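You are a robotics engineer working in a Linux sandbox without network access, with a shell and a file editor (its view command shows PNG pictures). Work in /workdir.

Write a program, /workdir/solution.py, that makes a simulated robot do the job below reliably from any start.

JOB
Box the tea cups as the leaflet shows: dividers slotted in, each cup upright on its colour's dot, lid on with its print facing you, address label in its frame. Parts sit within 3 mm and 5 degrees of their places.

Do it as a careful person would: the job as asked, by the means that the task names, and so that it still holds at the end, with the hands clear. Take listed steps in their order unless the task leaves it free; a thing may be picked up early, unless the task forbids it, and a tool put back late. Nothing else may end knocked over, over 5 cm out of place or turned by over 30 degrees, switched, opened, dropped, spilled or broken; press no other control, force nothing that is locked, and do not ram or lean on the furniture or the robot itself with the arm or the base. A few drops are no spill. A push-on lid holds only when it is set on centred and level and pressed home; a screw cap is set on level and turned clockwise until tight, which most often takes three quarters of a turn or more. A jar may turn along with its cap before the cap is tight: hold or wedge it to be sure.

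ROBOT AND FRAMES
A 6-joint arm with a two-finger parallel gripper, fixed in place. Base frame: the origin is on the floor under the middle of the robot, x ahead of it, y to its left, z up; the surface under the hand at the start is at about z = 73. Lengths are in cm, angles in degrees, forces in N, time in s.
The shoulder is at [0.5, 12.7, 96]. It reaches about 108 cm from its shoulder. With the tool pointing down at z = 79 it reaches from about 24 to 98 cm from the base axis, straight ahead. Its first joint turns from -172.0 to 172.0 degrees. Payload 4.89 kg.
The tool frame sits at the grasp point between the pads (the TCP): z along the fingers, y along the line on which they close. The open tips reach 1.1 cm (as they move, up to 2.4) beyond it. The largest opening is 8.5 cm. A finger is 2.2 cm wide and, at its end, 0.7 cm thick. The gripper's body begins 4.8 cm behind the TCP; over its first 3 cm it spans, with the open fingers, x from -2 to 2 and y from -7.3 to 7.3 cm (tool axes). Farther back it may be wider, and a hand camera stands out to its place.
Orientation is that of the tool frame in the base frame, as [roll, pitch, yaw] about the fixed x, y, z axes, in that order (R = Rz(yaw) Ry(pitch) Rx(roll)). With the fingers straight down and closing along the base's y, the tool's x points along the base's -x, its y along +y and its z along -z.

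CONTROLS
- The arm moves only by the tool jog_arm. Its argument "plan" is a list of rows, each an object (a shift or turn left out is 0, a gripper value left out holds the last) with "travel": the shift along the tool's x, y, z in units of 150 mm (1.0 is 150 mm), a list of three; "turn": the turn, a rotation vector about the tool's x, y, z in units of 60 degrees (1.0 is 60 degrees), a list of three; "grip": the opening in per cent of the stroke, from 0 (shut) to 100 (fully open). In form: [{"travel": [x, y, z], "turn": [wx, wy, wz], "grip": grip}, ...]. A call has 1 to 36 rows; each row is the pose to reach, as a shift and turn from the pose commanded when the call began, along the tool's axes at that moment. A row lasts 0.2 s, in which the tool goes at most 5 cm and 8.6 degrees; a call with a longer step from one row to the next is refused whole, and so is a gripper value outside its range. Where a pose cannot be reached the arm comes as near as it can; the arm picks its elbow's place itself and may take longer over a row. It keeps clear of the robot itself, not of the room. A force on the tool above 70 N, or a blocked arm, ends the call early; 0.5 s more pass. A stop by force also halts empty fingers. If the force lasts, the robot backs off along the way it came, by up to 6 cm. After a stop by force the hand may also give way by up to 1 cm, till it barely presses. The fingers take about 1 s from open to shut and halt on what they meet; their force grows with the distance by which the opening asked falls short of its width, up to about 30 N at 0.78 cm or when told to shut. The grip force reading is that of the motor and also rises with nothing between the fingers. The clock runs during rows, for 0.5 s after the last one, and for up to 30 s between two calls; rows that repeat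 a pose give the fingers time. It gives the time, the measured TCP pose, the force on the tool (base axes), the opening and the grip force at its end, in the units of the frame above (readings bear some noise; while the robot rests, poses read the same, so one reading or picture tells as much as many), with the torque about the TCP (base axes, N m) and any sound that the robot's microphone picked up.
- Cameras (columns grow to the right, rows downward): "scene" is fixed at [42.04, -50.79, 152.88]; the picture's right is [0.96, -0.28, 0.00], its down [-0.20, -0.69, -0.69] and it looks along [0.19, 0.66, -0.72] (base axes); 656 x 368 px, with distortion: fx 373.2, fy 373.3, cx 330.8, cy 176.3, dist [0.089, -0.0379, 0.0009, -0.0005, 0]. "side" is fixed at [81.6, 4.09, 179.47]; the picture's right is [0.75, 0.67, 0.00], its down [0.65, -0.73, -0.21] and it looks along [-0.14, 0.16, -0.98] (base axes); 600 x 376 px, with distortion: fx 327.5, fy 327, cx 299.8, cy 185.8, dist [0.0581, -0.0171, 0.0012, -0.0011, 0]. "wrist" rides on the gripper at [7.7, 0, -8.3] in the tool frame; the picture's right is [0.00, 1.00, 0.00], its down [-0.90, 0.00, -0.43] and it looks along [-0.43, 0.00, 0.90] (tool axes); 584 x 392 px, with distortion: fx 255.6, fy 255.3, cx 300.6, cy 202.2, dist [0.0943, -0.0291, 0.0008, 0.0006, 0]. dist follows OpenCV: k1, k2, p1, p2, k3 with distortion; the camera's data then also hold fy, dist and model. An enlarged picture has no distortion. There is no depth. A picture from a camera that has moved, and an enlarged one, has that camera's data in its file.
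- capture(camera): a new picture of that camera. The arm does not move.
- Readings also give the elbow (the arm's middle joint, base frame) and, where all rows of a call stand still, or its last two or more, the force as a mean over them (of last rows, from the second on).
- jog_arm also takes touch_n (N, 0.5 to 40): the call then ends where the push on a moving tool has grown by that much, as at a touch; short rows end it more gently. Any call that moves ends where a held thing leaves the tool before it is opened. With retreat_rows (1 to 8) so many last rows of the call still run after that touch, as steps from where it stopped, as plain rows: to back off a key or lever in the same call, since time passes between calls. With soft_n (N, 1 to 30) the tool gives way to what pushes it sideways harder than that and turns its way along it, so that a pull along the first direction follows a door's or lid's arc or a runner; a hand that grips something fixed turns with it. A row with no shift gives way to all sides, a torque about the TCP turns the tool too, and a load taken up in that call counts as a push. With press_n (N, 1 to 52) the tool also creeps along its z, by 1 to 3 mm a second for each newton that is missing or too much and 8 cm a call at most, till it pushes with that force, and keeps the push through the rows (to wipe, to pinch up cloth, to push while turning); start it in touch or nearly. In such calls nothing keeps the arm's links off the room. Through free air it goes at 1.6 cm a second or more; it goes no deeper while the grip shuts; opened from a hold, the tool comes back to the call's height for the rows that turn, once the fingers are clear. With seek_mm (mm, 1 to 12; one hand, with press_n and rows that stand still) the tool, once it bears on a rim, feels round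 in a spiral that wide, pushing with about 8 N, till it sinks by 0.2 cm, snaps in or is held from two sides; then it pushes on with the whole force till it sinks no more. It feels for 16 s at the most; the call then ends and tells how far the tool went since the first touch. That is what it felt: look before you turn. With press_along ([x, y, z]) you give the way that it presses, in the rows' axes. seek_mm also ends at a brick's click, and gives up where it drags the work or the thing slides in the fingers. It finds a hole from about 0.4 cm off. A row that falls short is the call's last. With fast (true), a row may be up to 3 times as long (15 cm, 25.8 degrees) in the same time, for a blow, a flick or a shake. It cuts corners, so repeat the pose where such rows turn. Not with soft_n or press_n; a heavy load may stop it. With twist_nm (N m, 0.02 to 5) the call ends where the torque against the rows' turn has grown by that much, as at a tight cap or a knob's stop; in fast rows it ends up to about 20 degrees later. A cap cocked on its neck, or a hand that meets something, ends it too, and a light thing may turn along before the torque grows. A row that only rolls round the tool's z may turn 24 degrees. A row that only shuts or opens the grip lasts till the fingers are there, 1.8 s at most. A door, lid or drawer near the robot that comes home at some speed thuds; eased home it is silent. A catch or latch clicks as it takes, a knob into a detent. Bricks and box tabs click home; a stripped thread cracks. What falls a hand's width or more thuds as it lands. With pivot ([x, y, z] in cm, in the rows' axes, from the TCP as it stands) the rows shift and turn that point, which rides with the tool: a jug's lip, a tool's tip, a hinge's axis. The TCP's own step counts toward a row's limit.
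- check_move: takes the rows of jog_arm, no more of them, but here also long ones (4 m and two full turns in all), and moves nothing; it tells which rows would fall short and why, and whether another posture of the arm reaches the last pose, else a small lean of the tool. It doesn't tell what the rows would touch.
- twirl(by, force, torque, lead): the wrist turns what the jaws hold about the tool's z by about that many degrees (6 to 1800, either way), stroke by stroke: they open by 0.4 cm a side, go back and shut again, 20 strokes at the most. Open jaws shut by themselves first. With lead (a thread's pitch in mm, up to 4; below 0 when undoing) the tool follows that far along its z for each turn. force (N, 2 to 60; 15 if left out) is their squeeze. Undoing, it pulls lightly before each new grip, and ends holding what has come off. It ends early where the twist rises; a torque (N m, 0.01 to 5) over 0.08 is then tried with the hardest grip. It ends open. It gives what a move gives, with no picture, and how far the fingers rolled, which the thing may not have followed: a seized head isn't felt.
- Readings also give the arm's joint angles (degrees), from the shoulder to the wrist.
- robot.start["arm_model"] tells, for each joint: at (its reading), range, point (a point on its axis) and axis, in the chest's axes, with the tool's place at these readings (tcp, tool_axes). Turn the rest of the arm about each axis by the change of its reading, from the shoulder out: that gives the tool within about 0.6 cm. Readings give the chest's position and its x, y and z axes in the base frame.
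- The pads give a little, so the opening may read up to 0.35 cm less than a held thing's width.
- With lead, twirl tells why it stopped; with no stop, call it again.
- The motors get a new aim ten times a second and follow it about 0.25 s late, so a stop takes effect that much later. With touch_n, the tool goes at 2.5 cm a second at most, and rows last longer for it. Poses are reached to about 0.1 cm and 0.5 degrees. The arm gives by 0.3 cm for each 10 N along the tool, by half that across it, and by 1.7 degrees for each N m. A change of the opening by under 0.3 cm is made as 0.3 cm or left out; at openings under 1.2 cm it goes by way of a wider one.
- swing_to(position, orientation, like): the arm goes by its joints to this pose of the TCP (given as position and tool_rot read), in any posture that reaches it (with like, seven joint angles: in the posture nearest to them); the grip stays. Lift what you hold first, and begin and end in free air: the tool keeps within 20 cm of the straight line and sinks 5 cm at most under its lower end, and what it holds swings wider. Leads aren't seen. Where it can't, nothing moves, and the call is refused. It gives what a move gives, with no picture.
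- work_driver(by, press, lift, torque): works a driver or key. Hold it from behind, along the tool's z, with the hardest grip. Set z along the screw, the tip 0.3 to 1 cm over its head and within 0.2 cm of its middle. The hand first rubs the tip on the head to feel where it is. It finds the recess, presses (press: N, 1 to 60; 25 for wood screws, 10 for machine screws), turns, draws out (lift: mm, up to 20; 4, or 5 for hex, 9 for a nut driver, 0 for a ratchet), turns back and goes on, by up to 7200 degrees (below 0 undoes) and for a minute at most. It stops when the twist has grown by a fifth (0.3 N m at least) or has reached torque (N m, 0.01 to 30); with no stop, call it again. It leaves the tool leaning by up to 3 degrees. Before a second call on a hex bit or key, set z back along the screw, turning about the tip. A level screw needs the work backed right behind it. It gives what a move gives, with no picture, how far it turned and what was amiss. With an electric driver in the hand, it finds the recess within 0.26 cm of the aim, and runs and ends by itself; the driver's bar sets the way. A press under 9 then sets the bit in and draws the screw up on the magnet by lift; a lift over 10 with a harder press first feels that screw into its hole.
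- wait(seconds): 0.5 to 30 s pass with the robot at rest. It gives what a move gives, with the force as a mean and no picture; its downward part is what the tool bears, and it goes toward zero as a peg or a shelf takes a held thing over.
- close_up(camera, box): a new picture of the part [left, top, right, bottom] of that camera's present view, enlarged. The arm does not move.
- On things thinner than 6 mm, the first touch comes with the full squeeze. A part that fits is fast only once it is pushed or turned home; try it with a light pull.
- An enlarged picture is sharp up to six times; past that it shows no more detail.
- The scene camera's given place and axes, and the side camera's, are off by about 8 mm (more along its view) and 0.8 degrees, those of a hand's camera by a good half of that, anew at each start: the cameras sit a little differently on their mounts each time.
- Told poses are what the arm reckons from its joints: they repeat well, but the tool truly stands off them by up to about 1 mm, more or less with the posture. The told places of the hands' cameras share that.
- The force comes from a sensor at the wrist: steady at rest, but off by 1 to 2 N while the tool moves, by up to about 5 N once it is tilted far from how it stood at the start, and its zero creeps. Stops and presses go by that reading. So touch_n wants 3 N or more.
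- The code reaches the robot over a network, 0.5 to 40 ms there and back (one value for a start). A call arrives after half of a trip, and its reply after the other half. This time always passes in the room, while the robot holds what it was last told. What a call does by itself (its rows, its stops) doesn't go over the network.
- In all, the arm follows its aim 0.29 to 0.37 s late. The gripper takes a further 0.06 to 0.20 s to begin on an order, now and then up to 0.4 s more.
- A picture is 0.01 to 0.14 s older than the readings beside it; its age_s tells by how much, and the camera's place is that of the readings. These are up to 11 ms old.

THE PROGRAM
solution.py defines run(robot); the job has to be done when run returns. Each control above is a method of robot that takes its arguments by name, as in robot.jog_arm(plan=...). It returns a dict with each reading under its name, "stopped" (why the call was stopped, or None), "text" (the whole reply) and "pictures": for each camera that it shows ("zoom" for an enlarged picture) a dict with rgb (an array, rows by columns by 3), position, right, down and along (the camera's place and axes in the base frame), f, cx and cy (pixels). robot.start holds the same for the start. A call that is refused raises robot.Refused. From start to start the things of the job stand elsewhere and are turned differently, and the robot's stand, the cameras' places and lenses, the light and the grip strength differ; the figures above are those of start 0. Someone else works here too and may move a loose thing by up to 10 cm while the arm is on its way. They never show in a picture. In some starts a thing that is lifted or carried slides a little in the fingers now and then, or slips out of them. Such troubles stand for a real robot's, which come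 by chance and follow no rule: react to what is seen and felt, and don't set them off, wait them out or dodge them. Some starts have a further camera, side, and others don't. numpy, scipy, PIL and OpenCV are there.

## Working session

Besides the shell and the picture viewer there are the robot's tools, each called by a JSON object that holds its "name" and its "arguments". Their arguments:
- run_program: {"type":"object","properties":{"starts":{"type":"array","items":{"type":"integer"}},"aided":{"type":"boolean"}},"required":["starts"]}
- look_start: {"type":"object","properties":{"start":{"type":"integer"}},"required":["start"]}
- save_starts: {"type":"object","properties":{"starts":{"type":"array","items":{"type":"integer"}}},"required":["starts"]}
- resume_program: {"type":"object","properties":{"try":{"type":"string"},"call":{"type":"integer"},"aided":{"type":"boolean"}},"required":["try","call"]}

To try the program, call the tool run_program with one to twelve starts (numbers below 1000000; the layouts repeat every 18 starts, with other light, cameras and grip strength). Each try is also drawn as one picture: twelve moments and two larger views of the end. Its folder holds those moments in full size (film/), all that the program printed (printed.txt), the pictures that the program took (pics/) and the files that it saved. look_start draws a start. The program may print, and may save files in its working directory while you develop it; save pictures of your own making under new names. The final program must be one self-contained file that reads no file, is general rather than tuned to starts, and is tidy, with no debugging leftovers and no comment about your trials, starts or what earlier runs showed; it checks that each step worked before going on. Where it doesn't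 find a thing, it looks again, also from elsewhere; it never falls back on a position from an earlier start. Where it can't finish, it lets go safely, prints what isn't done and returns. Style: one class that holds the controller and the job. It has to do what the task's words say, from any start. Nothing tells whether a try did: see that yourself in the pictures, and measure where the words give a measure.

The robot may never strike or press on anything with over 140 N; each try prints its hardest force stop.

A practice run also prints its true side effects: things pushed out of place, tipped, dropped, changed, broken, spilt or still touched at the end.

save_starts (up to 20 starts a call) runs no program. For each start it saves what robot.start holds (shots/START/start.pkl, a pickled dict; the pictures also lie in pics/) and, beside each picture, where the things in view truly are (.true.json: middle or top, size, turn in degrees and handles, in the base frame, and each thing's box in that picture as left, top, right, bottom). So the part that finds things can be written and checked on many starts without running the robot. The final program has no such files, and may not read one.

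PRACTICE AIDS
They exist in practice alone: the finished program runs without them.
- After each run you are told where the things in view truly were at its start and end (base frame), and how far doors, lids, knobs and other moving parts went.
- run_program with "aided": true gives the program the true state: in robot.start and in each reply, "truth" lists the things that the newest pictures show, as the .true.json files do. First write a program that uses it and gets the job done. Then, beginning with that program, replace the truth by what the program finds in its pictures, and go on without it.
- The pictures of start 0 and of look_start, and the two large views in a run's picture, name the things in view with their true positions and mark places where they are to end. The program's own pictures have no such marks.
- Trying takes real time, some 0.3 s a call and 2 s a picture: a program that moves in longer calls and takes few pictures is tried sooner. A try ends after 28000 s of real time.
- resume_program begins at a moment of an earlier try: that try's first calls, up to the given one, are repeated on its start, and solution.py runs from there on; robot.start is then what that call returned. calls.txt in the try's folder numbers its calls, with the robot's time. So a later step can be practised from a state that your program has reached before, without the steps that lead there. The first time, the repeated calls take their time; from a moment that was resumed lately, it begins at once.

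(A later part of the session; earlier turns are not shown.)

```bash
cd /workdir && sed -n 830,1220p solution.py
```

```text
        return None

    def holds(self, width):
        return width - min(0.45, width / 2) < self.reading["opening"] < width + 0.3 and self.reading["finger_force"] > 5

    def check_load(self):
        """Raise a trouble if the thing that should be in the jaws is gone."""
        if self.load and not self.holds(self.load.width):
            load, self.load = self.load, None
            self.set_jaws(0)
            if not self.holds(load.width):
                raise Trouble(f"{load.name} slipped out of the fingers")
            self.load = load

    def line(self, start, start_axes, place, axes, step):
        """Poses along a straight line; the tool rolls the way round that its last joint allows."""
        swing = turn_vector(rotation_onto(start_axes[:, 2], axes[:, 2]))
        roll = turn_vector((turn(swing, 1) @ start_axes).T @ axes)[2]
        joint_roll = self.posture(place, axes).roll - self.posture(start, start_axes).roll
        roll = joint_roll + wrap(roll - joint_roll)
        count = int(np.ceil(max(np.linalg.norm(place - start) / step,
                                np.hypot(roll, np.linalg.norm(swing)) / min(8.0, 3 * step + 2), 1)))
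        return [(start + (place - start) * t, turn(swing, t) @ start_axes @ turn(Z, roll * t))
                for t in np.arange(1, count + 1) / count]

    def move(self, place, axes=None, opening=None, step=CARRY_STEP):
        """Go straight through free air."""
        poses = self.line(self.aim, self.aim_axes, place, self.aim_axes if axes is None else axes, step)
        self.go(poses, opening)

    def go(self, poses, opening=None):
        stop = self.follow(poses + poses[-1:], opening)
        if stop:
            raise Trouble(f"a move ended early: {stop}")

    def home_in(self, place, axes):
        """Go to a pose nearby and take out what the arm is left off by."""
        for _ in range(3):
            self.move(place, axes, step=0.5)
            at, turned = self.pose()
            if np.linalg.norm(at - place) < 0.05 and np.linalg.norm(turn_vector(turned.T @ axes)) < 0.16:
                break
            self.aim, self.aim_axes = at, turned

    def travel(self, place, axes, height, opening=None):
        """Rise to this height over the table, cross over in front of the leaflet and come down to the pose."""
        start = at_height(self.aim, max(self.table + height, self.aim[2]))
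        end = at_height(place, max(self.table + height, place[2]))
        corners = [(start, self.aim_axes), (end, axes), (place, axes)]
        if self.leaflet and (flat(end - start) > 6 or np.linalg.norm(turn_vector(axes.T @ self.aim_axes)) > 10):
            corners[1:1] = [(self.before_leaflet(*corner), corner[1]) for corner in corners[:2]]
        poses = [(self.aim, self.aim_axes)]
        for corner in corners:
            if np.linalg.norm(corner[0] - poses[-1][0]) > 0.01 or not np.allclose(corner[1], poses[-1][1]):
                poses += self.line(*poses[-1], *corner, CARRY_STEP if self.load else FREE_STEP)
        self.go([(self.within_reach(p, a, 0.1), a) for p, a in poses[1:] or poses], opening)

    def before_leaflet(self, place, axes):
        """The place, drawn toward the robot till the hand can turn there without meeting the leaflet's plane."""
        points = np.array([place - Z * 7, place, place - axes[:, 2] * 8.5, *self.posture(place, axes).joints])
        gaps = self.over_leaflet(points) - [2.5, 6, 11, 8, 8, 8, 8]
        return place + X * min(0.0, gaps.min()) / np.sin(np.radians(LEAFLET_LEAN))

    def over_leaflet(self, points):
        return (points - self.leaflet.place) @ turn(Z, self.leaflet.yaw) @ turn(Y, -LEAFLET_LEAN) @ Z

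    def lower(self, place, force=4, step=0.4):
        """Go to the place until the tool touches. Returns how far above it the tool ends."""
        self.follow(self.line(self.aim, self.aim_axes, place, self.aim_axes, step), touch_n=force, free=False)
        return self.pose()[0][2] - place[2]

    def set_jaws(self, opening):
        self.follow([(self.aim, self.aim_axes)] * 3, opening, free=False)

    def grip(self, place, width, name, askew=0.0):
        """Come down to the place and close the jaws on a thing of this width.

        A thing that may sit askew, and so much wider, is raised a little so that the pads can square it up.
        """
        if self.lower(place, force=5, step=0.5) > 0.3:
            raise Trouble(f"the fingers met something above {name}")
        opening = self.reading["opening"]
        self.set_jaws(0)
        if askew and width - 0.45 < self.reading["opening"] < width + askew:
            self.aim = self.pose()[0]
            self.move(self.aim + Z, step=0.2)
        if not self.holds(width):
            self.lower(place)
            self.set_jaws(opening)
            raise Trouble(f"the jaws missed {name}")
        self.load = SimpleNamespace(name=name, width=width, place=place, axes=self.aim_axes)

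    def release(self, play=1.3):
        """Open the jaws by the play and rise clear of what they held."""
        self.load = None
        self.set_jaws(self.reading["opening"] + play)
        self.move(self.within_reach(self.aim + Z * 4.5, self.aim_axes, 0.1), step=1.5)

    def slide_in(self, place, axes, enough, step=0.3, after_miss=None):
        """Lower the held part from just over its place till it is within enough of it, nudging it past rims."""
        for x, y, twist in NUDGES:
            goal = place + self.box_axes @ [x, y, 0]
            self.home_in(at_height(goal, self.aim[2]), turn(Z, twist) @ axes)
            left = self.lower(goal - Z * 0.15, step=step) - 0.15
            if left < enough:
                return
            self.move(self.aim + Z * 0.8, step=0.4)
            if after_miss:
                after_miss(left)
        raise Trouble(f"{self.load.name} does not go into its place")

    def feel_in(self, place):
        """Lower the held part to its place; where it meets a rim, let the arm feel round for the way in."""
        for _ in range(4):
            if self.lower(place - Z * 0.3, step=0.3) < 1.3:
                return
            self.follow([(self.aim, self.aim_axes)] * 3, free=False, press_n=10, seek_mm=4)
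            self.aim, self.aim_axes = self.pose()
        raise Trouble(f"{self.load.name} does not go into its place")

    def push_down(self, top, force):
        """Push with the shut fingertips on a surface that belongs at top. Returns how far above that it ends."""
        place = top + Z * tip_reach(0)
        self.travel(place + Z * 3.2, facing(self.box_yaw + 45), place[2] + 3.2 - self.table, 0)
        return self.lower(place - Z * 0.8, force, 0.3) - 0.8

    def stand_clear(self):
        """Put a held thing back where it was taken, let go and rise."""
        with suppress(Trouble):
            if self.load:
                self.travel(self.load.place + Z * 4, self.load.axes, self.aim[2] - self.table + 7)
                self.slide_in(self.load.place, self.load.axes, 1.0)
        with suppress(Trouble):
            if self.load:
                self.lower(at_height(self.aim, self.load.place[2]))
                self.release()
            self.move(self.within_reach(at_height(self.aim, max(self.aim[2], self.table + 16)), self.aim_axes, 0.1))

    # ---------------------------------------------------------------- the cameras

    def look(self):
        picture = self.robot.capture(camera="wrist")["pictures"]["wrist"]
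        view = make_view(picture, self.mount, self.reading["opening"])
        view.rgb /= self.balance
        return view

    def viewpoint(self, target, distance, yaw=0.0, pitch=0.0, above=0.0):
        """The pose from which the wrist camera has the target at this distance, so many degrees above its middle."""
        axes = facing(yaw, pitch)
        sight = axes @ turn(Y, above - CAMERA_TILT) @ Z
        return target - sight * distance - axes @ CAMERA_AT, axes

    def look_at(self, target, distance, yaw=0.0, pitch=0.0, above=0.0):
        """Look from that viewpoint, or from the nearest one that is in reach and clear, with the jaws open."""
        for pitch in np.arange(pitch, -46, -5):
            place, axes = self.viewpoint(target, distance, yaw, pitch, above)
            if flat(self.within_reach(place, axes) - place) < 0.1 * distance:
                break
        place = self.within_reach(place, axes)
        while self.leaflet and self.room(place, axes, STROKE) < 1.5:
            place = self.within_reach(place + Z - X / 2, axes)
        self.travel(place, axes, 18, STROKE)
        return self.look()

    # ---------------------------------------------------------------- the box

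    def in_box(self, point):
        return self.box + np.asarray(point, float) @ self.box_axes.T

    def box_guesses(self):
        """Places where a picture shows something like the dots, the clearest first; then from further viewpoints."""
        views = [make_view(picture) for picture in self.robot.start["pictures"].values()]
        for y in (None, 10, -25, 40, -50):
            if y is not None:
                self.travel(np.array([60, y, self.table + 45]), facing(), 35, STROKE)
                views = [self.look()]
            guesses = [find_dot_grid(view, [72, 0], (40, 70)) for view in views]
            for score, centre, yaw in sorted(guesses, key=lambda guess: -guess[0]):
                if score > 5.5:
                    yield centre, yaw

    def find_box(self):
        for centre, yaw in self.box_guesses():
            place, axes = self.viewpoint(centre, 38, 0, 12)
            self.travel(self.within_reach(place, axes), axes, 30, STROKE)
            score, centre, yaw = find_dot_grid(self.look(), centre, 25)
            if score > 6 and self.calibrate(centre, yaw):
                return
        raise Trouble("the box was not found")

    def calibrate(self, centre, yaw):
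        """Fit the box's pose and the wrist camera's mounting to the dots, seen from several sides."""
        views = [self.look_at(centre, distance, side, pitch, 4) for side, pitch, distance in (
            (45, 15, 28), (90, 22, 33), (90, -8, 31), (0, 12, 25), (-45, 15, 28), (-90, 22, 33), (-90, -8, 31))]
        views += [self.look_at(centre + Y * y, 30, 0, 16, 4) for y in (-15, 15)]
        guesses = [find_dot_grid(view, centre, 16) for view in views]
        dots = [middle + CELLS @ turn(Z, turned).T for _, middle, turned in guesses]
        state = np.concatenate([np.zeros(6), centre, [0, 0, yaw]])

        def layout(state):
            for view in views:
                remount(view, state[:6])
            return state[6:9] + CELLS @ turn(state[9:], 1).T

        for reach in (0.6, 0.3):
            seen = [(view, cell, find_dot(view, dot, reach)) for view, guess in zip(views, dots)
                    for cell, dot in enumerate(guess)]
            seen = [(view, cell, project(view, dot)) for view, cell, dot in seen if dot is not None]
            if len(seen) < 25:
                return False

            def misfit(state):
                model = layout(state)
                return np.concatenate([project(view, model[cell]) - pixel for view, cell, pixel in seen]
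                                      + [0.2 * state[:6], 0.3 * state[9:11]])

            fit = least_squares(misfit, state, loss="cauchy" if reach < 0.5 else "soft_l1", f_scale=0.4)
            state = fit.x
            dots = [layout(state)] * len(views)
        if len({cell for _, cell, _ in seen}) < len(CELLS) or np.median(np.abs(fit.fun)) > 0.5:
            return False
        self.mount, self.box, self.box_yaw, self.box_axes = state[:6], state[6:9], state[11], turn(Z, state[11])
        self.table = self.box[2] - FLOOR
        pixels = np.concatenate([view.rgb[::4, ::4].reshape(-1, 3) for view in views]) + 1
        self.balance = self.balance * np.median(pixels / pixels.mean(1, keepdims=True), axis=0)
        self.dot_colours = [self.dot_colour([view for view, c, _ in seen if c == cell], dots[0][cell])
                            for cell in range(len(CELLS))]
        return True

    @staticmethod
    def dot_colour(views, dot):
        """The dot's colour, taken against the floor round it."""
        points = dot + circle(16)[None] * np.array([0.5, 0.9, 1.8])[:, None, None]
        colours = [sample(view, points) for view in views]
        return colour_name(np.array([200 * rgb[:2] / np.median(rgb[2] + 1, axis=0) for rgb in colours]))


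    # ---------------------------------------------------------------- the table

    def on_table(self, point):
        """A place given along the box's axes from its middle, with its height over the table."""
        return self.in_box(point) - Z * FLOOR

    def beyond_box(self, points):
        local = (np.asarray(points) - self.box) @ self.box_axes
        return outside(local[..., 0], local[..., 1], BOX_HALF)

    def survey(self, wide=False):
        """Look over the table round the box and note where the parts are."""
        xs, ys = ((-22, -3, 16), np.linspace(-40, 40, 5)) if wide else ((-14, 10), np.linspace(-30, 30, 4))
        views = [self.look_at(self.on_table([x, y, 5]), 44 if wide else 38, 0, 8, 8)
                 for row, x in enumerate(xs) for y in ys[::(-1) ** row]]
        half = np.array([40, 56] if wide else [31, 46])
        self.cups = self.upright_cups(views, self.on_table([-2, 0, 0]), half)
        self.dividers = self.standing_dividers(views)
        self.lid = self.lid_in(views, self.on_table([-2, 0, 0]), half + 4)
        self.labels = [label for label in find_labels(views, self.on_table([-4, 0, LABEL_HEIGHT]), half - 2)[:3]
                       if label.score > 0.8]
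        if self.leaflet is None:
            leaflet = find_leaflet(views, self.on_table([17, 0, 0.5]), (11, 50))
            self.leaflet = leaflet if leaflet.score > 0.4 else None
        if self.missing_cups():
            self.note_fallen_cups(views, self.on_table([-2, 0, 0]), half)

    def note_fixtures(self):
        """The racks under the dividers, and the stretch of table that the box and the cups show to be there."""
        self.racks = list(self.dividers)
        places = np.array([self.box] + [thing.place for thing in self.cups + self.dividers])
        local = (places - self.box) @ self.box_axes
        self.ground = local.min(0) + 2, local.max(0) - 2

    def clearance(self, points, but=None):
        """For each point, about how far it is from the nearest thing on the table."""
        blocks = [(self.on_table([0, 0, top]), self.box_yaw, BOX_HALF + margin)
                  for top, margin in ((WALL, 0.15), (FLOOR, 1.1))]
        blocks += [(at_height(rack.place, self.table + RACK_HEIGHT), rack.yaw, (0.2 * rack.length + 2, 1.2))
                   for rack in self.racks]
        if self.lid:
            blocks += [(self.lid.place, self.lid.yaw, LID_HALF),
                       (self.lid.place + Z * HANDLE_HEIGHT, self.lid.yaw, HANDLE_HALF)]
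        blocks += [(label.place, label.yaw, LABEL_HALF + 1) for label in self.labels[:1]]
        gaps = []
        for top, yaw, half in blocks:
            local = (points - top) @ turn(Z, yaw)
            gaps.append(np.maximum(outside(local[..., 0], local[..., 1], half), local[..., 2]))
        for cup in self.cups:
            if cup is not but:
                offset = points - cup_middle(cup)
                gaps.append(outside(offset @ cup.axis, np.linalg.norm(np.cross(offset, cup.axis), axis=-1),
                                    (CUP_HEIGHT / 2, CUP_RADIUS)))
        if self.leaflet:
            beside = np.abs((points - self.leaflet.place) @ turn(Z, self.leaflet.yaw) @ Y) - LEAFLET_WIDTH / 2
            gaps.append(np.maximum(beside, self.over_leaflet(points)) - 0.4)
        return np.min(gaps, axis=0)

    def room(self, place, axes, opening, but=None):
        """The least gap round the hand and wrist on the way straight down to a pose."""
        rises = np.arange(0, 10, 3)[:, None, None] * Z
        hand, joints = place + hand_points(opening) @ axes.T, self.posture(place, axes).joints
        return min(min(self.clearance(points + rises, but).min(), points[:, 2].min() - self.table) - radius
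                   for points, radius in ((hand, 0.0), (joints, 6.5)))

    def room_to_work(self, place, axes, opening, but=None):
        """The same gap, if the arm reaches the pose and can lift from it."""
        if not self.reaches(place, axes) or not self.reaches(place + Z * 4.5, axes, 0.1):
            return -np.inf
        room = self.room(place, axes, opening, but)
        return -np.inf if room > -0.2 and axes[2, 2] > -0.8 and self.meets_itself(place, axes) else room

    # ---------------------------------------------------------------- the dividers

    def standing_dividers(self, views):
        """The dividers that stand beside the box; the long one's rack is not taken for a short one."""
        def candidates(length, least):
            return [divider for divider in find_dividers(views, self.on_table([-4, 0, RACK_TOP]), (26, 42), length)
                    if divider.score > least and self.beyond_box(divider.place) > 0]

        found = candidates(LONG, 0.55)[:1]
        long_racks = [rack for rack in found + self.racks if rack.length == LONG]
        for divider in candidates(SHORT, 0.45):
            if (all(flat(divider.place - rack.place) > LONG / 2 for rack in long_racks)
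                    and all(flat(divider.place - other.place) > 2 for other in found)):
                found.append(divider)
        return found

    def slot_divider(self, length, top, yaw):
        """Fetch a divider and slide it into the grooves; its top edge is to end at top, along the yaw."""
        divider = next((divider for divider in self.dividers if divider.length == length), None)
        if divider is None:
            raise Trouble("no divider was found")
        self.dividers = [other for other in self.dividers if other is not divider]
        grip = np.array([0.0 if length == LONG else 2.2, 0.0, 1.7 - tip_reach(DIVIDER_THICKNESS)])
        sides = [side for side in wrap(divider.yaw + np.array([0, 180]))
                 if abs(self.posture(divider.place, facing(side)).roll) < ROLL_LIMIT - 8]
        divider.yaw = max(sides, key=lambda side: self.posture(divider.place + facing(side) @ grip, facing(side)).spare
                          - 0.01 * abs(side - yaw))
        divider = measure_divider(self.look_at(divider.place, 13 + 0.44 * length, divider.yaw, 8, -3), divider)
        if divider is None:
            raise Trouble("a divider is not where it was seen")
        axes = facing(divider.yaw)
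        place = divider.place + axes @ grip
        self.travel(place + Z * 3, axes, 12, 1.8)
        self.grip(place, DIVIDER_THICKNESS, "a divider")
        axes = facing(yaw)
        place = top + axes @ grip
        self.travel(place + Z * (DIVIDER_HEIGHT + 1.5), axes, 13.5)
        if length == LONG:
            enough, step, wall = 0.9, 0.3, self.box_axes @ X * (0.35 - BOX_HALF[0])
        else:
            enough, step = DIVIDER_HEIGHT / 2 + 0.05, 0.15
            wall = at_height(self.in_box(Y * (0.35 - BOX_HALF[1])) - top, 0)
        self.slide_in(place, axes, enough, step, partial(self.level_divider, place + Z * DIVIDER_HEIGHT, axes, wall))
        self.release()

    def level_divider(self, over, axes, wall, left):
        """A divider that did not stop at the rim's height has tilted in the fingers: press it level on a wall."""
        if abs(left - DIVIDER_HEIGHT + 0.2) > 0.3:
            self.travel(over + wall + Z * 3.2, axes, over[2] + 3.2 - self.table)
            self.lower(over + wall - Z * 0.6, 10, 0.2)
            self.travel(over + Z, axes, over[2] + 1 - self.table)

    def divider_is_home(self, length, top, yaw):
        """Push on both halves of the divider and feel whether its top edge is level with the walls."""
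        return all(-0.35 < self.push_down(top + turn(Z, yaw) @ X * side * 0.28 * length, 8) < 0.1 for side in (1, -1))

    # ---------------------------------------------------------------- the cups

    def upright_cups(self, views, centre, half):
        """The cups that stand on the table round the centre, and in the box."""
        cups = [cup for cup in find_cups(views, at_height(centre, self.table + CUP_HEIGHT), half)
                if self.beyond_box(cup.place) > 0]
        if self.beyond_box(centre) < np.min(half):
            cups += [cup for cup in find_cups(views, self.in_box(Z * CUP_HEIGHT), BOX_HALF + 3)
                     if self.beyond_box(cup.place) < 0]
        return cups

    def missing_cups(self):
        """The colours of which fewer cups are known than there are dots."""
        return Counter(self.dot_colours) - Counter(cup.colour for cup in self.cups)

    def note_fallen_cups(self, views, centre, half):
        """While cups are missing from the list, add those that lie on their sides on the table or on the box."""
        guesses = [guess for rise, span in ((0, half), (WALL, BOX_HALF + 4), (FLOOR + CUP_HEIGHT, BOX_HALF + 4))
                   for guess in find_fallen_cups(views, centre + Z * (rise + CUP_RADIUS), span)]
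        for guess in sorted(guesses, key=lambda guess: -guess.score):
            if self.missing_cups() and self.clearance(guess.place - Z * 0.5) > 1.2:
                cup = fit_fallen_cup(views, guess.place, guess.yaw)
                if cup and cup.colour in self.missing_cups():
                    self.cups.append(cup)

    def measure_fallen_cup(self, cup):
```

```bash
cd /workdir && sed -n 1220,1600p solution.py
```

```text
    def measure_fallen_cup(self, cup):
        """The lying cup, seen closely from three sides."""
        middle = cup_middle(cup)
        views = [self.look_at(middle, 24, yaw, 10, 10) for yaw in (-50, 0, 50)]
        self.cups = [other for other in self.cups if other is not cup]
        seen = fit_fallen_cup(views, middle, heading(cup.axis))
        if not seen or seen.colour != cup.colour:
            raise Trouble(f"a fallen {cup.colour} cup is not where it was seen")
        self.cups.append(seen)
        return seen

    def cup_near(self, place, distance):
        return min((cup for cup in self.cups if flat(cup.place - place) < distance), default=None,
                   key=lambda cup: flat(cup.place - place))

    def note_cups(self, view, near):
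        """Bring the list of cups up to date with a picture; returns the cup that stands near a place, if any."""
        found = [cup for cup in self.upright_cups([view], near, 13)
                 if flat(cup.place - near) < 2.4 or not self.cup_near(cup.place, 2.4)]
        self.cups = found + [cup for cup in self.cups if flat(cup.place - near) > 2.4]
        return self.cup_near(near, 2.4)

    def cup_play(self, cup):
        """How much wider than the cup the jaws are to stand round it."""
        return TIGHT_PLAY if self.beyond_box(cup.place) < 0 else LOOSE_PLAY

    def plan_cup_grip(self, cup):
        """The grip of least cost that reaches the cup with room round the hand; None if there is none."""
        best = (-5.0, None)
        for grip in sorted(cup_grips(cup, self.cup_play(cup)), key=lambda grip: grip.cost):
            if 7.5 - grip.cost < best[0]:
                break
            room = self.room_to_work(cup.place + grip.tcp, grip.axes, grip.opening, cup)
            if room > -0.15:
                best = max(best, (12 * min(room, 0.5) + min(room, 1.5) - grip.cost, grip), key=lambda pair: pair[0])
        return best[1]

    def take_cup(self, cup):
        """Grip the cup, with fresh looks at it on the way. Returns the cup as it sits between the pads."""
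        standing, colour = upright(cup), cup.colour
        if not standing:
            cup = self.measure_fallen_cup(cup)
        grip = self.plan_cup_grip(cup)
        if grip is None:
            raise Trouble(f"there is no room to take a {colour} cup")
        for rise, height in ((9, 15), (4.5, 0)):
            self.travel(cup.place + grip.tcp + Z * rise, grip.axes, height, grip.opening)
            seen = self.note_cups(self.look(), cup.place) if standing else cup
            cup = seen or cup
        if seen is None or seen.colour != colour:
            raise Trouble(f"a {colour} cup is not where it was seen")
        self.move(cup.place + grip.tcp + Z * 3.5)
        askew = 3 * max(abs(grip.axes[2, 1]), np.linalg.norm(grip.squaring @ cup.axis - cup.axis))
        self.grip(cup.place + grip.tcp, grip.width - 0.1, f"a {colour} cup", round(askew, 1))
        self.cups = [other for other in self.cups if other is not cup]
        rim = self.aim - grip.tcp + grip.pinch - grip.squaring @ grip.pinch
        return SimpleNamespace(place=rim, axis=grip.squaring @ cup.axis, colour=colour)

    def put_cup(self, cup, rim, rotation):
        """Carry the held cup over, turned by the rotation, and set it down with its rim's middle at this place."""
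        place, axes = rim + rotation @ (self.aim - cup.place), rotation @ self.aim_axes
        cup = SimpleNamespace(place=rim, axis=rotation @ cup.axis, colour=cup.colour)
        height = FLOOR + 2 * CUP_HEIGHT + 1.6 + place[2] - rim[2]
        self.travel(at_height(place, self.table + height), axes, height)
        if self.lower(place - Z * 0.3, step=0.5) > 2.6:
            raise Trouble(f"a {cup.colour} cup did not go down")
        self.release(self.cup_play(cup))
        self.cups.append(cup)

    def free_spots(self, near):
        """Places on clear table where the upright hand reaches, the best first."""
        low, high = self.ground
        spots = self.on_table(level_grid(at_height((low + high) / 2, 0), (high - low)[:2] / 2, 1.5).reshape(-1, 3))
        gaps = self.clearance(spots + Z * 1.5) - CUP_RADIUS
        order = np.argsort(flat(spots - near) / 30 - np.minimum(gaps, 3.5))
        return [spots[k] for k in order if gaps[k] > 1 and self.reaches(spots[k] + Z * 7, facing(), 3)]

    def set_cup_aside(self, cup):
        """Stand the held cup on clear table; failing that, lay it where a slanted hand can take it by the mouth."""
        spots, opening = self.free_spots(cup.place)[:120:3], self.load.width + LOOSE_PLAY + 0.3
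        for righting, middle, yaws in (
                (rotation_onto(cup.axis, Z), CUP_HEIGHT / 2, (0, 30, -30, 60, -60, 90, -90, 135, -135, 180)),
                (turn(Z, 180 - heading(cup.axis)), CUP_RADIUS, (0, 25, -25, 50, -50))):
            best = (0.3, None, None)
            for spot, yaw in product(spots, yaws):
                rotation = turn(Z, yaw) @ righting
                rim = spot + Z * middle + rotation @ cup.axis * CUP_HEIGHT / 2
                room = self.room_to_work(rim + rotation @ (self.aim - cup.place), rotation @ self.aim_axes, opening)
                if middle == CUP_RADIUS and room > best[0]:
                    room = min(room + 0.4, self.room_to_work(rim + Z * 1.6, facing(yaw, -45), STROKE - 2))
                best = max(best, (min(room, 1.5) - abs(yaw) / 500, rim, rotation), key=lambda entry: entry[0])
                if best[0] > 1.2:
                    break
            if best[1] is not None:
                self.put_cup(cup, *best[1:])
                return
        raise Trouble(f"there is no room to set a {cup.colour} cup down")

    def loose_cup(self, colour):
        """The cup of this colour to pack next."""
        packed = [self.cup_near(self.in_box(cell), 2) for cell, dot in zip(CELLS, self.dot_colours) if dot == colour]
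        cups = [cup for cup in self.cups if cup.colour == colour and all(cup is not other for other in packed)]
        if not cups:
            raise Trouble(f"no {colour} cup was found")
        cups.sort(key=lambda cup: (not upright(cup), flat(cup.place - self.arm.shoulder)))
        return next((cup for cup in cups[:-1] if self.plan_cup_grip(cup)), cups[-1])

    def pack_cup(self, cell):
        """Bring a cup to the cell; one that the upright hand can't take is first set down where it can."""
        colour, rim = self.dot_colours[cell], self.in_box(CELLS[cell] + Z * CUP_HEIGHT)
        for _ in range(5):
            on_box = next((cup for cup in self.cups if not upright(cup) and self.beyond_box(cup_middle(cup)) < 1), None)
            cup = self.take_cup(on_box or self.cup_near(rim, 2) or self.loose_cup(colour))
            if cup.colour == colour and cup.axis[2] > 0.99 and self.aim_axes[2, 2] < -0.999:
                yaw = heading(-self.aim_axes[:, 0]) - self.box_yaw
                self.put_cup(cup, rim, turn(Z, np.copysign(45, yaw) - yaw))
                return
            self.set_cup_aside(cup)

    def cup_is_home(self, cell):
        """Look whether a cup of the dot's colour stands upright on it."""
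        rim = self.in_box(CELLS[cell] + Z * CUP_HEIGHT)
        if np.linalg.norm(self.aim - rim - Z * 5) > 1.5:
            self.travel(rim + Z * 5, facing(self.box_yaw), 16)
        self.set_jaws(STROKE)
        cup = self.note_cups(self.look(), rim)
        return bool(cup) and cup.colour == self.dot_colours[cell] and flat(cup.place - rim) < 0.22

    # ---------------------------------------------------------------- the lid

    def lid_in(self, views, centre, half):
        """The lid, lying on the table or on something."""
        tops = [at_height(centre, self.table + LID_HEIGHT + rise) for rise in (0, 1.2, 3, 5, 7.5)]
        lid = max((find_lid(views, top, half) for top in tops), key=lambda lid: lid.score)
        lid.axes = turn(Z, lid.yaw)
        return lid if lid.score > 1.0 else None

    def measure_lid(self, near):
        """Look closely at the lid whose top is near this place."""
        views = [self.look_at(near, 26, 0, 12, 8)]
        self.lid = self.lid_in(views, near, 24)
        if self.lid:
            frame = self.lid.place + self.lid.axes @ X * FRAME_AT
            views += [self.look_at(frame + Y * y, 19, 0, 18, 4) for y in (-6, 6)]
            self.lid = fit_lid(views, self.lid, (1.2, 0.6, 0.3, 0.15))
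        return self.lid

    def take_lid(self):
        """Grip the lid by its handle. Returns the way from the middle of its top to the TCP."""
        lid = self.lid and self.measure_lid(self.lid.place)
        if not lid:
            raise Trouble("the lid was not found")
        hold = Z * (HANDLE_HEIGHT + tip_reach(2 * HANDLE_HALF[1]) - 2.0)
        self.travel(lid.place + lid.axes @ (hold + Z * 4), lid.axes @ facing(180), lid.place[2] - self.table + 9, 4.5)
        lid = fit_lid([self.look()], lid, (0.6, 0.3, 0.15))
        if not lid:
            raise Trouble("the lid is not where it was seen")
        self.grip(lid.place + lid.axes @ hold, 2 * HANDLE_HALF[1], "the lid")
        return hold

    def close_lid(self):
        """Fetch the lid, look how it hangs in the fingers and lower it over the cups onto its seat."""
        hold = self.take_lid()
        seat, seat_axes = self.on_table([0, 0, LID_SEAT + LID_HEIGHT]), turn(Z, self.box_yaw - 90)
        place, axes = seat + hold, seat_axes @ facing(180)
        self.travel(place + Z * 8.2, axes, max(place[2] + 8.2, self.aim[2] + 3) - self.table)
        at, turned = self.pose()
        lid = SimpleNamespace(place=at - hold, axes=turned @ facing(180).T)
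        lid = fit_lid([self.look()], lid, (1.2, 0.6, 0.3, 0.15))
        if not lid:
            raise Trouble("the lid has shifted in the fingers")
        axes = axes @ turn(Y, -turn_vector(turned.T @ lid.axes @ facing(180))[1])
        place = seat + axes @ turned.T @ (at - lid.place)
        self.home_in(place + Z * 8, axes)
        if self.lower(place + Z * (WALL - LID_SEAT + 1.0)) > 0.3:
            raise Trouble("the lid does not pass the cups")
        self.feel_in(place)
        self.lower(self.aim - Z * 1.5, 15, 0.3)
        self.release(3)
        self.lid = SimpleNamespace(place=seat, axes=seat_axes, yaw=self.box_yaw - 90)

    def lid_is_home(self):
        """Look whether the lid sits on the box the right way round, and push both its ends home."""
        seat = self.on_table([0, 0, LID_SEAT + LID_HEIGHT])
        lid = self.measure_lid(seat)
        if not lid or flat(lid.place - seat) > 0.5 or abs(wrap(lid.yaw - self.box_yaw + 90)) > 3:
            return False
        heights = [self.push_down(seat + self.box_axes @ Y * y, 12) for y in (FRAME_AT, -FRAME_AT)]
        return max(np.abs(heights)) < 0.25

    # ---------------------------------------------------------------- the label

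    def holds_label(self):
        return 0.01 < self.reading["opening"] < 0.3

    def see_label(self, near, distance, yaw, pitch, thirds):
        """A picture of the place from this side, and the label in it, if the outline of these thirds is clear."""
        view = self.look_at(near, distance, yaw, pitch, 4)
        fits = (fit_label(view, guess, thirds) for guess in find_labels([view], near, 12)[:3])
        return view, next(filter(None, fits), None)

    def measure_label(self):
        """Look closely at the label on its block, from one side after another till its outline is clear."""
        for guess, side in product(self.labels, ((0, 20), (0, 0), (60, 15), (-60, 15))):
            _, label = self.see_label(guess.place, 17, *side, (-1, 0))
            if label:
                return label
        raise Trouble("the label was not found")

    def take_label(self):
        """Pinch the end of the label that stands out over its block; the hand follows that end as it turns up."""
        label = self.measure_label()
        axes = pinching(label.yaw, 45)
        fold = label.place - turn(Z, label.yaw) @ X * LABEL_THIRD / 2

        def place(opening):
            return fold - axes[:, 2] * (tip_reach(opening) + np.sqrt(LABEL_THIRD ** 2 - opening ** 2 / 4) - LABEL_PINCH)

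        self.travel(place(3.5) - axes[:, 2] * 3.5, axes, 20, 5.0)
        self.move(place(3.5), step=0.7)
        for opening in (3.5, 3.0, 2.4, 1.6):
            self.move(place(opening), opening=opening)
        self.move(place(0))
        self.set_jaws(0)
        self.move(self.aim + Z * 5)

    def frame(self):
        """The label's place on the closed box."""
        middle = self.on_table([0, -FRAME_AT, LID_SEAT + LID_HEIGHT])
        return SimpleNamespace(place=middle, yaw=self.box_yaw - 90)

    def label_miss(self, view, label):
        """How far the label lies off the frame in a picture, along it and across, and its turn; None for no label."""
        frame = fit_level([view], rectangle(FRAME_HALF), self.frame(), (0.5, 0.25, 0.12), gold_line)
        frame = frame if frame.share > 0.4 else self.frame()
        return label and ((label.place - frame.place) @ turn(Z, frame.yaw), wrap(label.yaw - frame.yaw))

    def laid_label_miss(self, creep=0.0):
        """The same for the label under the hand, judged by its far third, once it has crept that much forward."""
        view = self.look()
        miss = self.label_miss(view, fit_label(view, self.frame(), (1,), 1.0))
        return miss and (miss[0] + X * creep, miss[1])

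    def lay_label(self, goal):
        """Let the label down into the frame, far end first, and again till it lies right; then stand the hand up."""
        for tries_left in range(7, -1, -1):
            if not self.holds_label():
                raise Trouble("the label is not in the fingers")
            self.go(label_path(goal, LETTING_DOWN))
            miss = self.laid_label_miss(LABEL_CREEP)
            if not tries_left or within(miss, 0.13, 1.5):
                break
            self.go(label_path(goal, LETTING_DOWN[::-1]))
            if miss:
                (beyond, beside, _), turned = miss
                goal.pinch = np.clip(goal.pinch - beyond, 0.2, LABEL_THIRD - 0.1)
                goal.place = goal.place - turn(Z, goal.yaw) @ Y * 0.8 * beside
                goal.yaw -= 0.7 * turned
        self.go(label_path(goal, STANDING_UP))

    def pin_label(self):
        """Set the label's fold down on the lid, loosen the jaws and slide the front fingertip down onto the label.

        The label is given time to come to rest after each touch.
        """
        for depth, force, step, further, opening in ((1.0, 4, 0.1, 0.15, LABEL_PLAY), (2.4, 8, 0.2, 0.08, None)):
            self.lower(self.aim - Z * depth, force, step)
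            self.robot.wait(seconds=2)
            self.follow([(self.aim - Z * further, self.aim_axes)] * 3, opening, free=False)
            self.robot.wait(seconds=2)

    def peel_label(self, goal):
        """Pinch the near third that stands between the fingers again, and lift the label off the lid."""
        goal.pinch = LABEL_PINCH
        self.move(label_path(goal, [(0, 0, STANDING_UP[-1, 2])])[0][0], step=0.2)
        self.set_jaws(0)
        self.go(label_path(goal, np.vstack([LETTING_DOWN, STANDING_UP])[::-1]))

    def leave_label(self):
        """Open the jaws bit by bit with the front fingertip resting on the label, till the near third sinks flat."""
        def fingertip(opening):
            return self.aim_axes @ [0, -opening / 2, tip_reach(opening)]

        rest = self.aim + fingertip(LABEL_PLAY)
        for opening in np.arange(LABEL_PLAY + 0.4, 3.1, 0.4):
            self.follow([(rest - fingertip(opening), self.aim_axes)] * 3, opening, free=False)
        self.move(self.aim + Z * 1.5, step=0.3)
        self.move(self.aim + Z * 4)

    def stick_label(self):
        """Lay the held label in its frame and press it on with the front fingertip; again if it shifts under that."""
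        goal = self.frame()
        goal.pinch = LABEL_PINCH - 0.1
        goal.place -= turn(Z, goal.yaw) @ X * LABEL_CREEP
        place, axes = label_path(goal, LETTING_DOWN)[0]
        self.travel(place + Z * 0.6, axes, 22)
        for tries_left in range(7, -1, -1):
            self.lay_label(goal)
            self.pin_label()
            if not tries_left or within(self.laid_label_miss(), 0.22, 2.5):
                break
            self.peel_label(goal)
        self.leave_label()

    def label_lies_right(self):
        return within(self.label_miss(*self.see_label(self.frame().place, 16, 0, 20, (-1, 0, 1))), 0.3, 5)

    def label_is_home(self):
        """Look whether the label lies in its frame, press it on all over and look again."""
        if not self.label_lies_right():
            return False
        for third in (-1, 0, 1):
            for side in (-1, 1):
                self.push_down(self.frame().place + self.box_axes @ [1.2 * side, third * LABEL_THIRD, 0], 10)
        return self.label_lies_right()

    # ---------------------------------------------------------------- the job

    def steps(self):
        """The leaflet's steps, each a list of parts with how the part is put in and how that is checked."""
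        def part(name, put, check, *arguments, tries=TRIES):
            return SimpleNamespace(name=name, put=partial(put, *arguments), check=partial(check, *arguments),
                                   tries=tries)

        def divider(name, length, y, yaw):
            top = self.on_table([0, y, FLOOR + DIVIDER_HEIGHT])
            return part(name, self.slot_divider, self.divider_is_home, length, top, self.box_yaw + yaw)

        cups = [part(f"cup {cell + 1} ({colour})", self.pack_cup, self.cup_is_home, cell)
                for cell, colour in enumerate(self.dot_colours)]
        return [[divider("the long divider", LONG, 0, 90)],
                [divider(f"short divider {k + 1}", SHORT, y, 0) for k, y in enumerate(NOTCHES)],
                cups[:5], cups[5:],
                [part("the lid", self.close_lid, self.lid_is_home)],
                [part("taking the label", self.take_label, self.holds_label)],
                [part("sticking the label on", self.stick_label, self.label_is_home, tries=1)]]

    def complete(self, parts):
        """Put in the parts of one step and strike them off. One that fails its check gets another turn at the end."""
        while parts:
            part = parts[0]
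            trouble = Trouble(f"{part.name} did not come out right")
            try:
                part.put()
            except Trouble as raised:
                trouble = raised
                self.stand_clear()
            with suppress(Trouble):
                if part.check():
                    parts.pop(0)
                    continue
            part.tries -= 1
            if not part.tries:
                raise trouble
            print(f"Trying again: {trouble}.")
            parts.append(parts.pop(0))
            self.survey(wide=part.tries % 2 == 1)

    def work(self):
        """Do the whole job, or say what is left of it; the hand ends empty and clear either way."""
        steps = []
        try:
            self.find_box()
            self.survey()
            self.note_fixtures()
            steps = self.steps()
            for parts in steps:
                self.complete(parts)
            print("Done: the cups are boxed, the lid is on and the label is in its frame.")
        except (Trouble, self.robot.Refused) as trouble:
            left = ", ".join(part.name for parts in steps for part in parts)
            print(f"Stopped: {trouble}. Not done: {left or 'the dividers, the cups, the lid, the label'}.")
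        with suppress(self.robot.Refused):
            self.stand_clear()


def run(robot):
    CupBoxer(robot).work()
```

```bash
cd /workdir && cat dev/build.sh && tail -c 200 src/20_ctrl.py | cat -A | tail -4; head -3 src/30_job.py | cat -A
```

```text
#!/bin/bash
cat /workdir/src/*.py > /workdir/dev/main.py
cat /workdir/dev/main.py "$@" > /workdir/solution.py
python3 -m py_compile /workdir/solution.py
ay([0.5, 0.9, 1.8])[:, None, None]$
        colours = [sample(view, points) for view in views]$
        return colour_name(np.array([200 * rgb[:2] / np.median(rgb[2] + 1, axis=0) for rgb in colours]))$
$
$
    # ---------------------------------------------------------------- the table$
$
```

```bash
cd /workdir && sed -i '1d' src/30_job.py && dev/build.sh && python3 dev/lint.py; grep -n -B3 -A2 -- "------- the table" solution.py; cp solution.py dev/solution_103.py; rm -rf dev/src_103; cp -r src dev/src_103; md5sum solution.py
```

```text
unused fn run
unread fields []
no doc __init__ 10
1063-        colours = [sample(view, points) for view in views]
1064-        return colour_name(np.array([200 * rgb[:2] / np.median(rgb[2] + 1, axis=0) for rgb in colours]))
1065-
1066:    # ---------------------------------------------------------------- the table
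1067-
1068-    def on_table(self, point):
606b131f8587b837b8341104ff5565e8  solution.py
```

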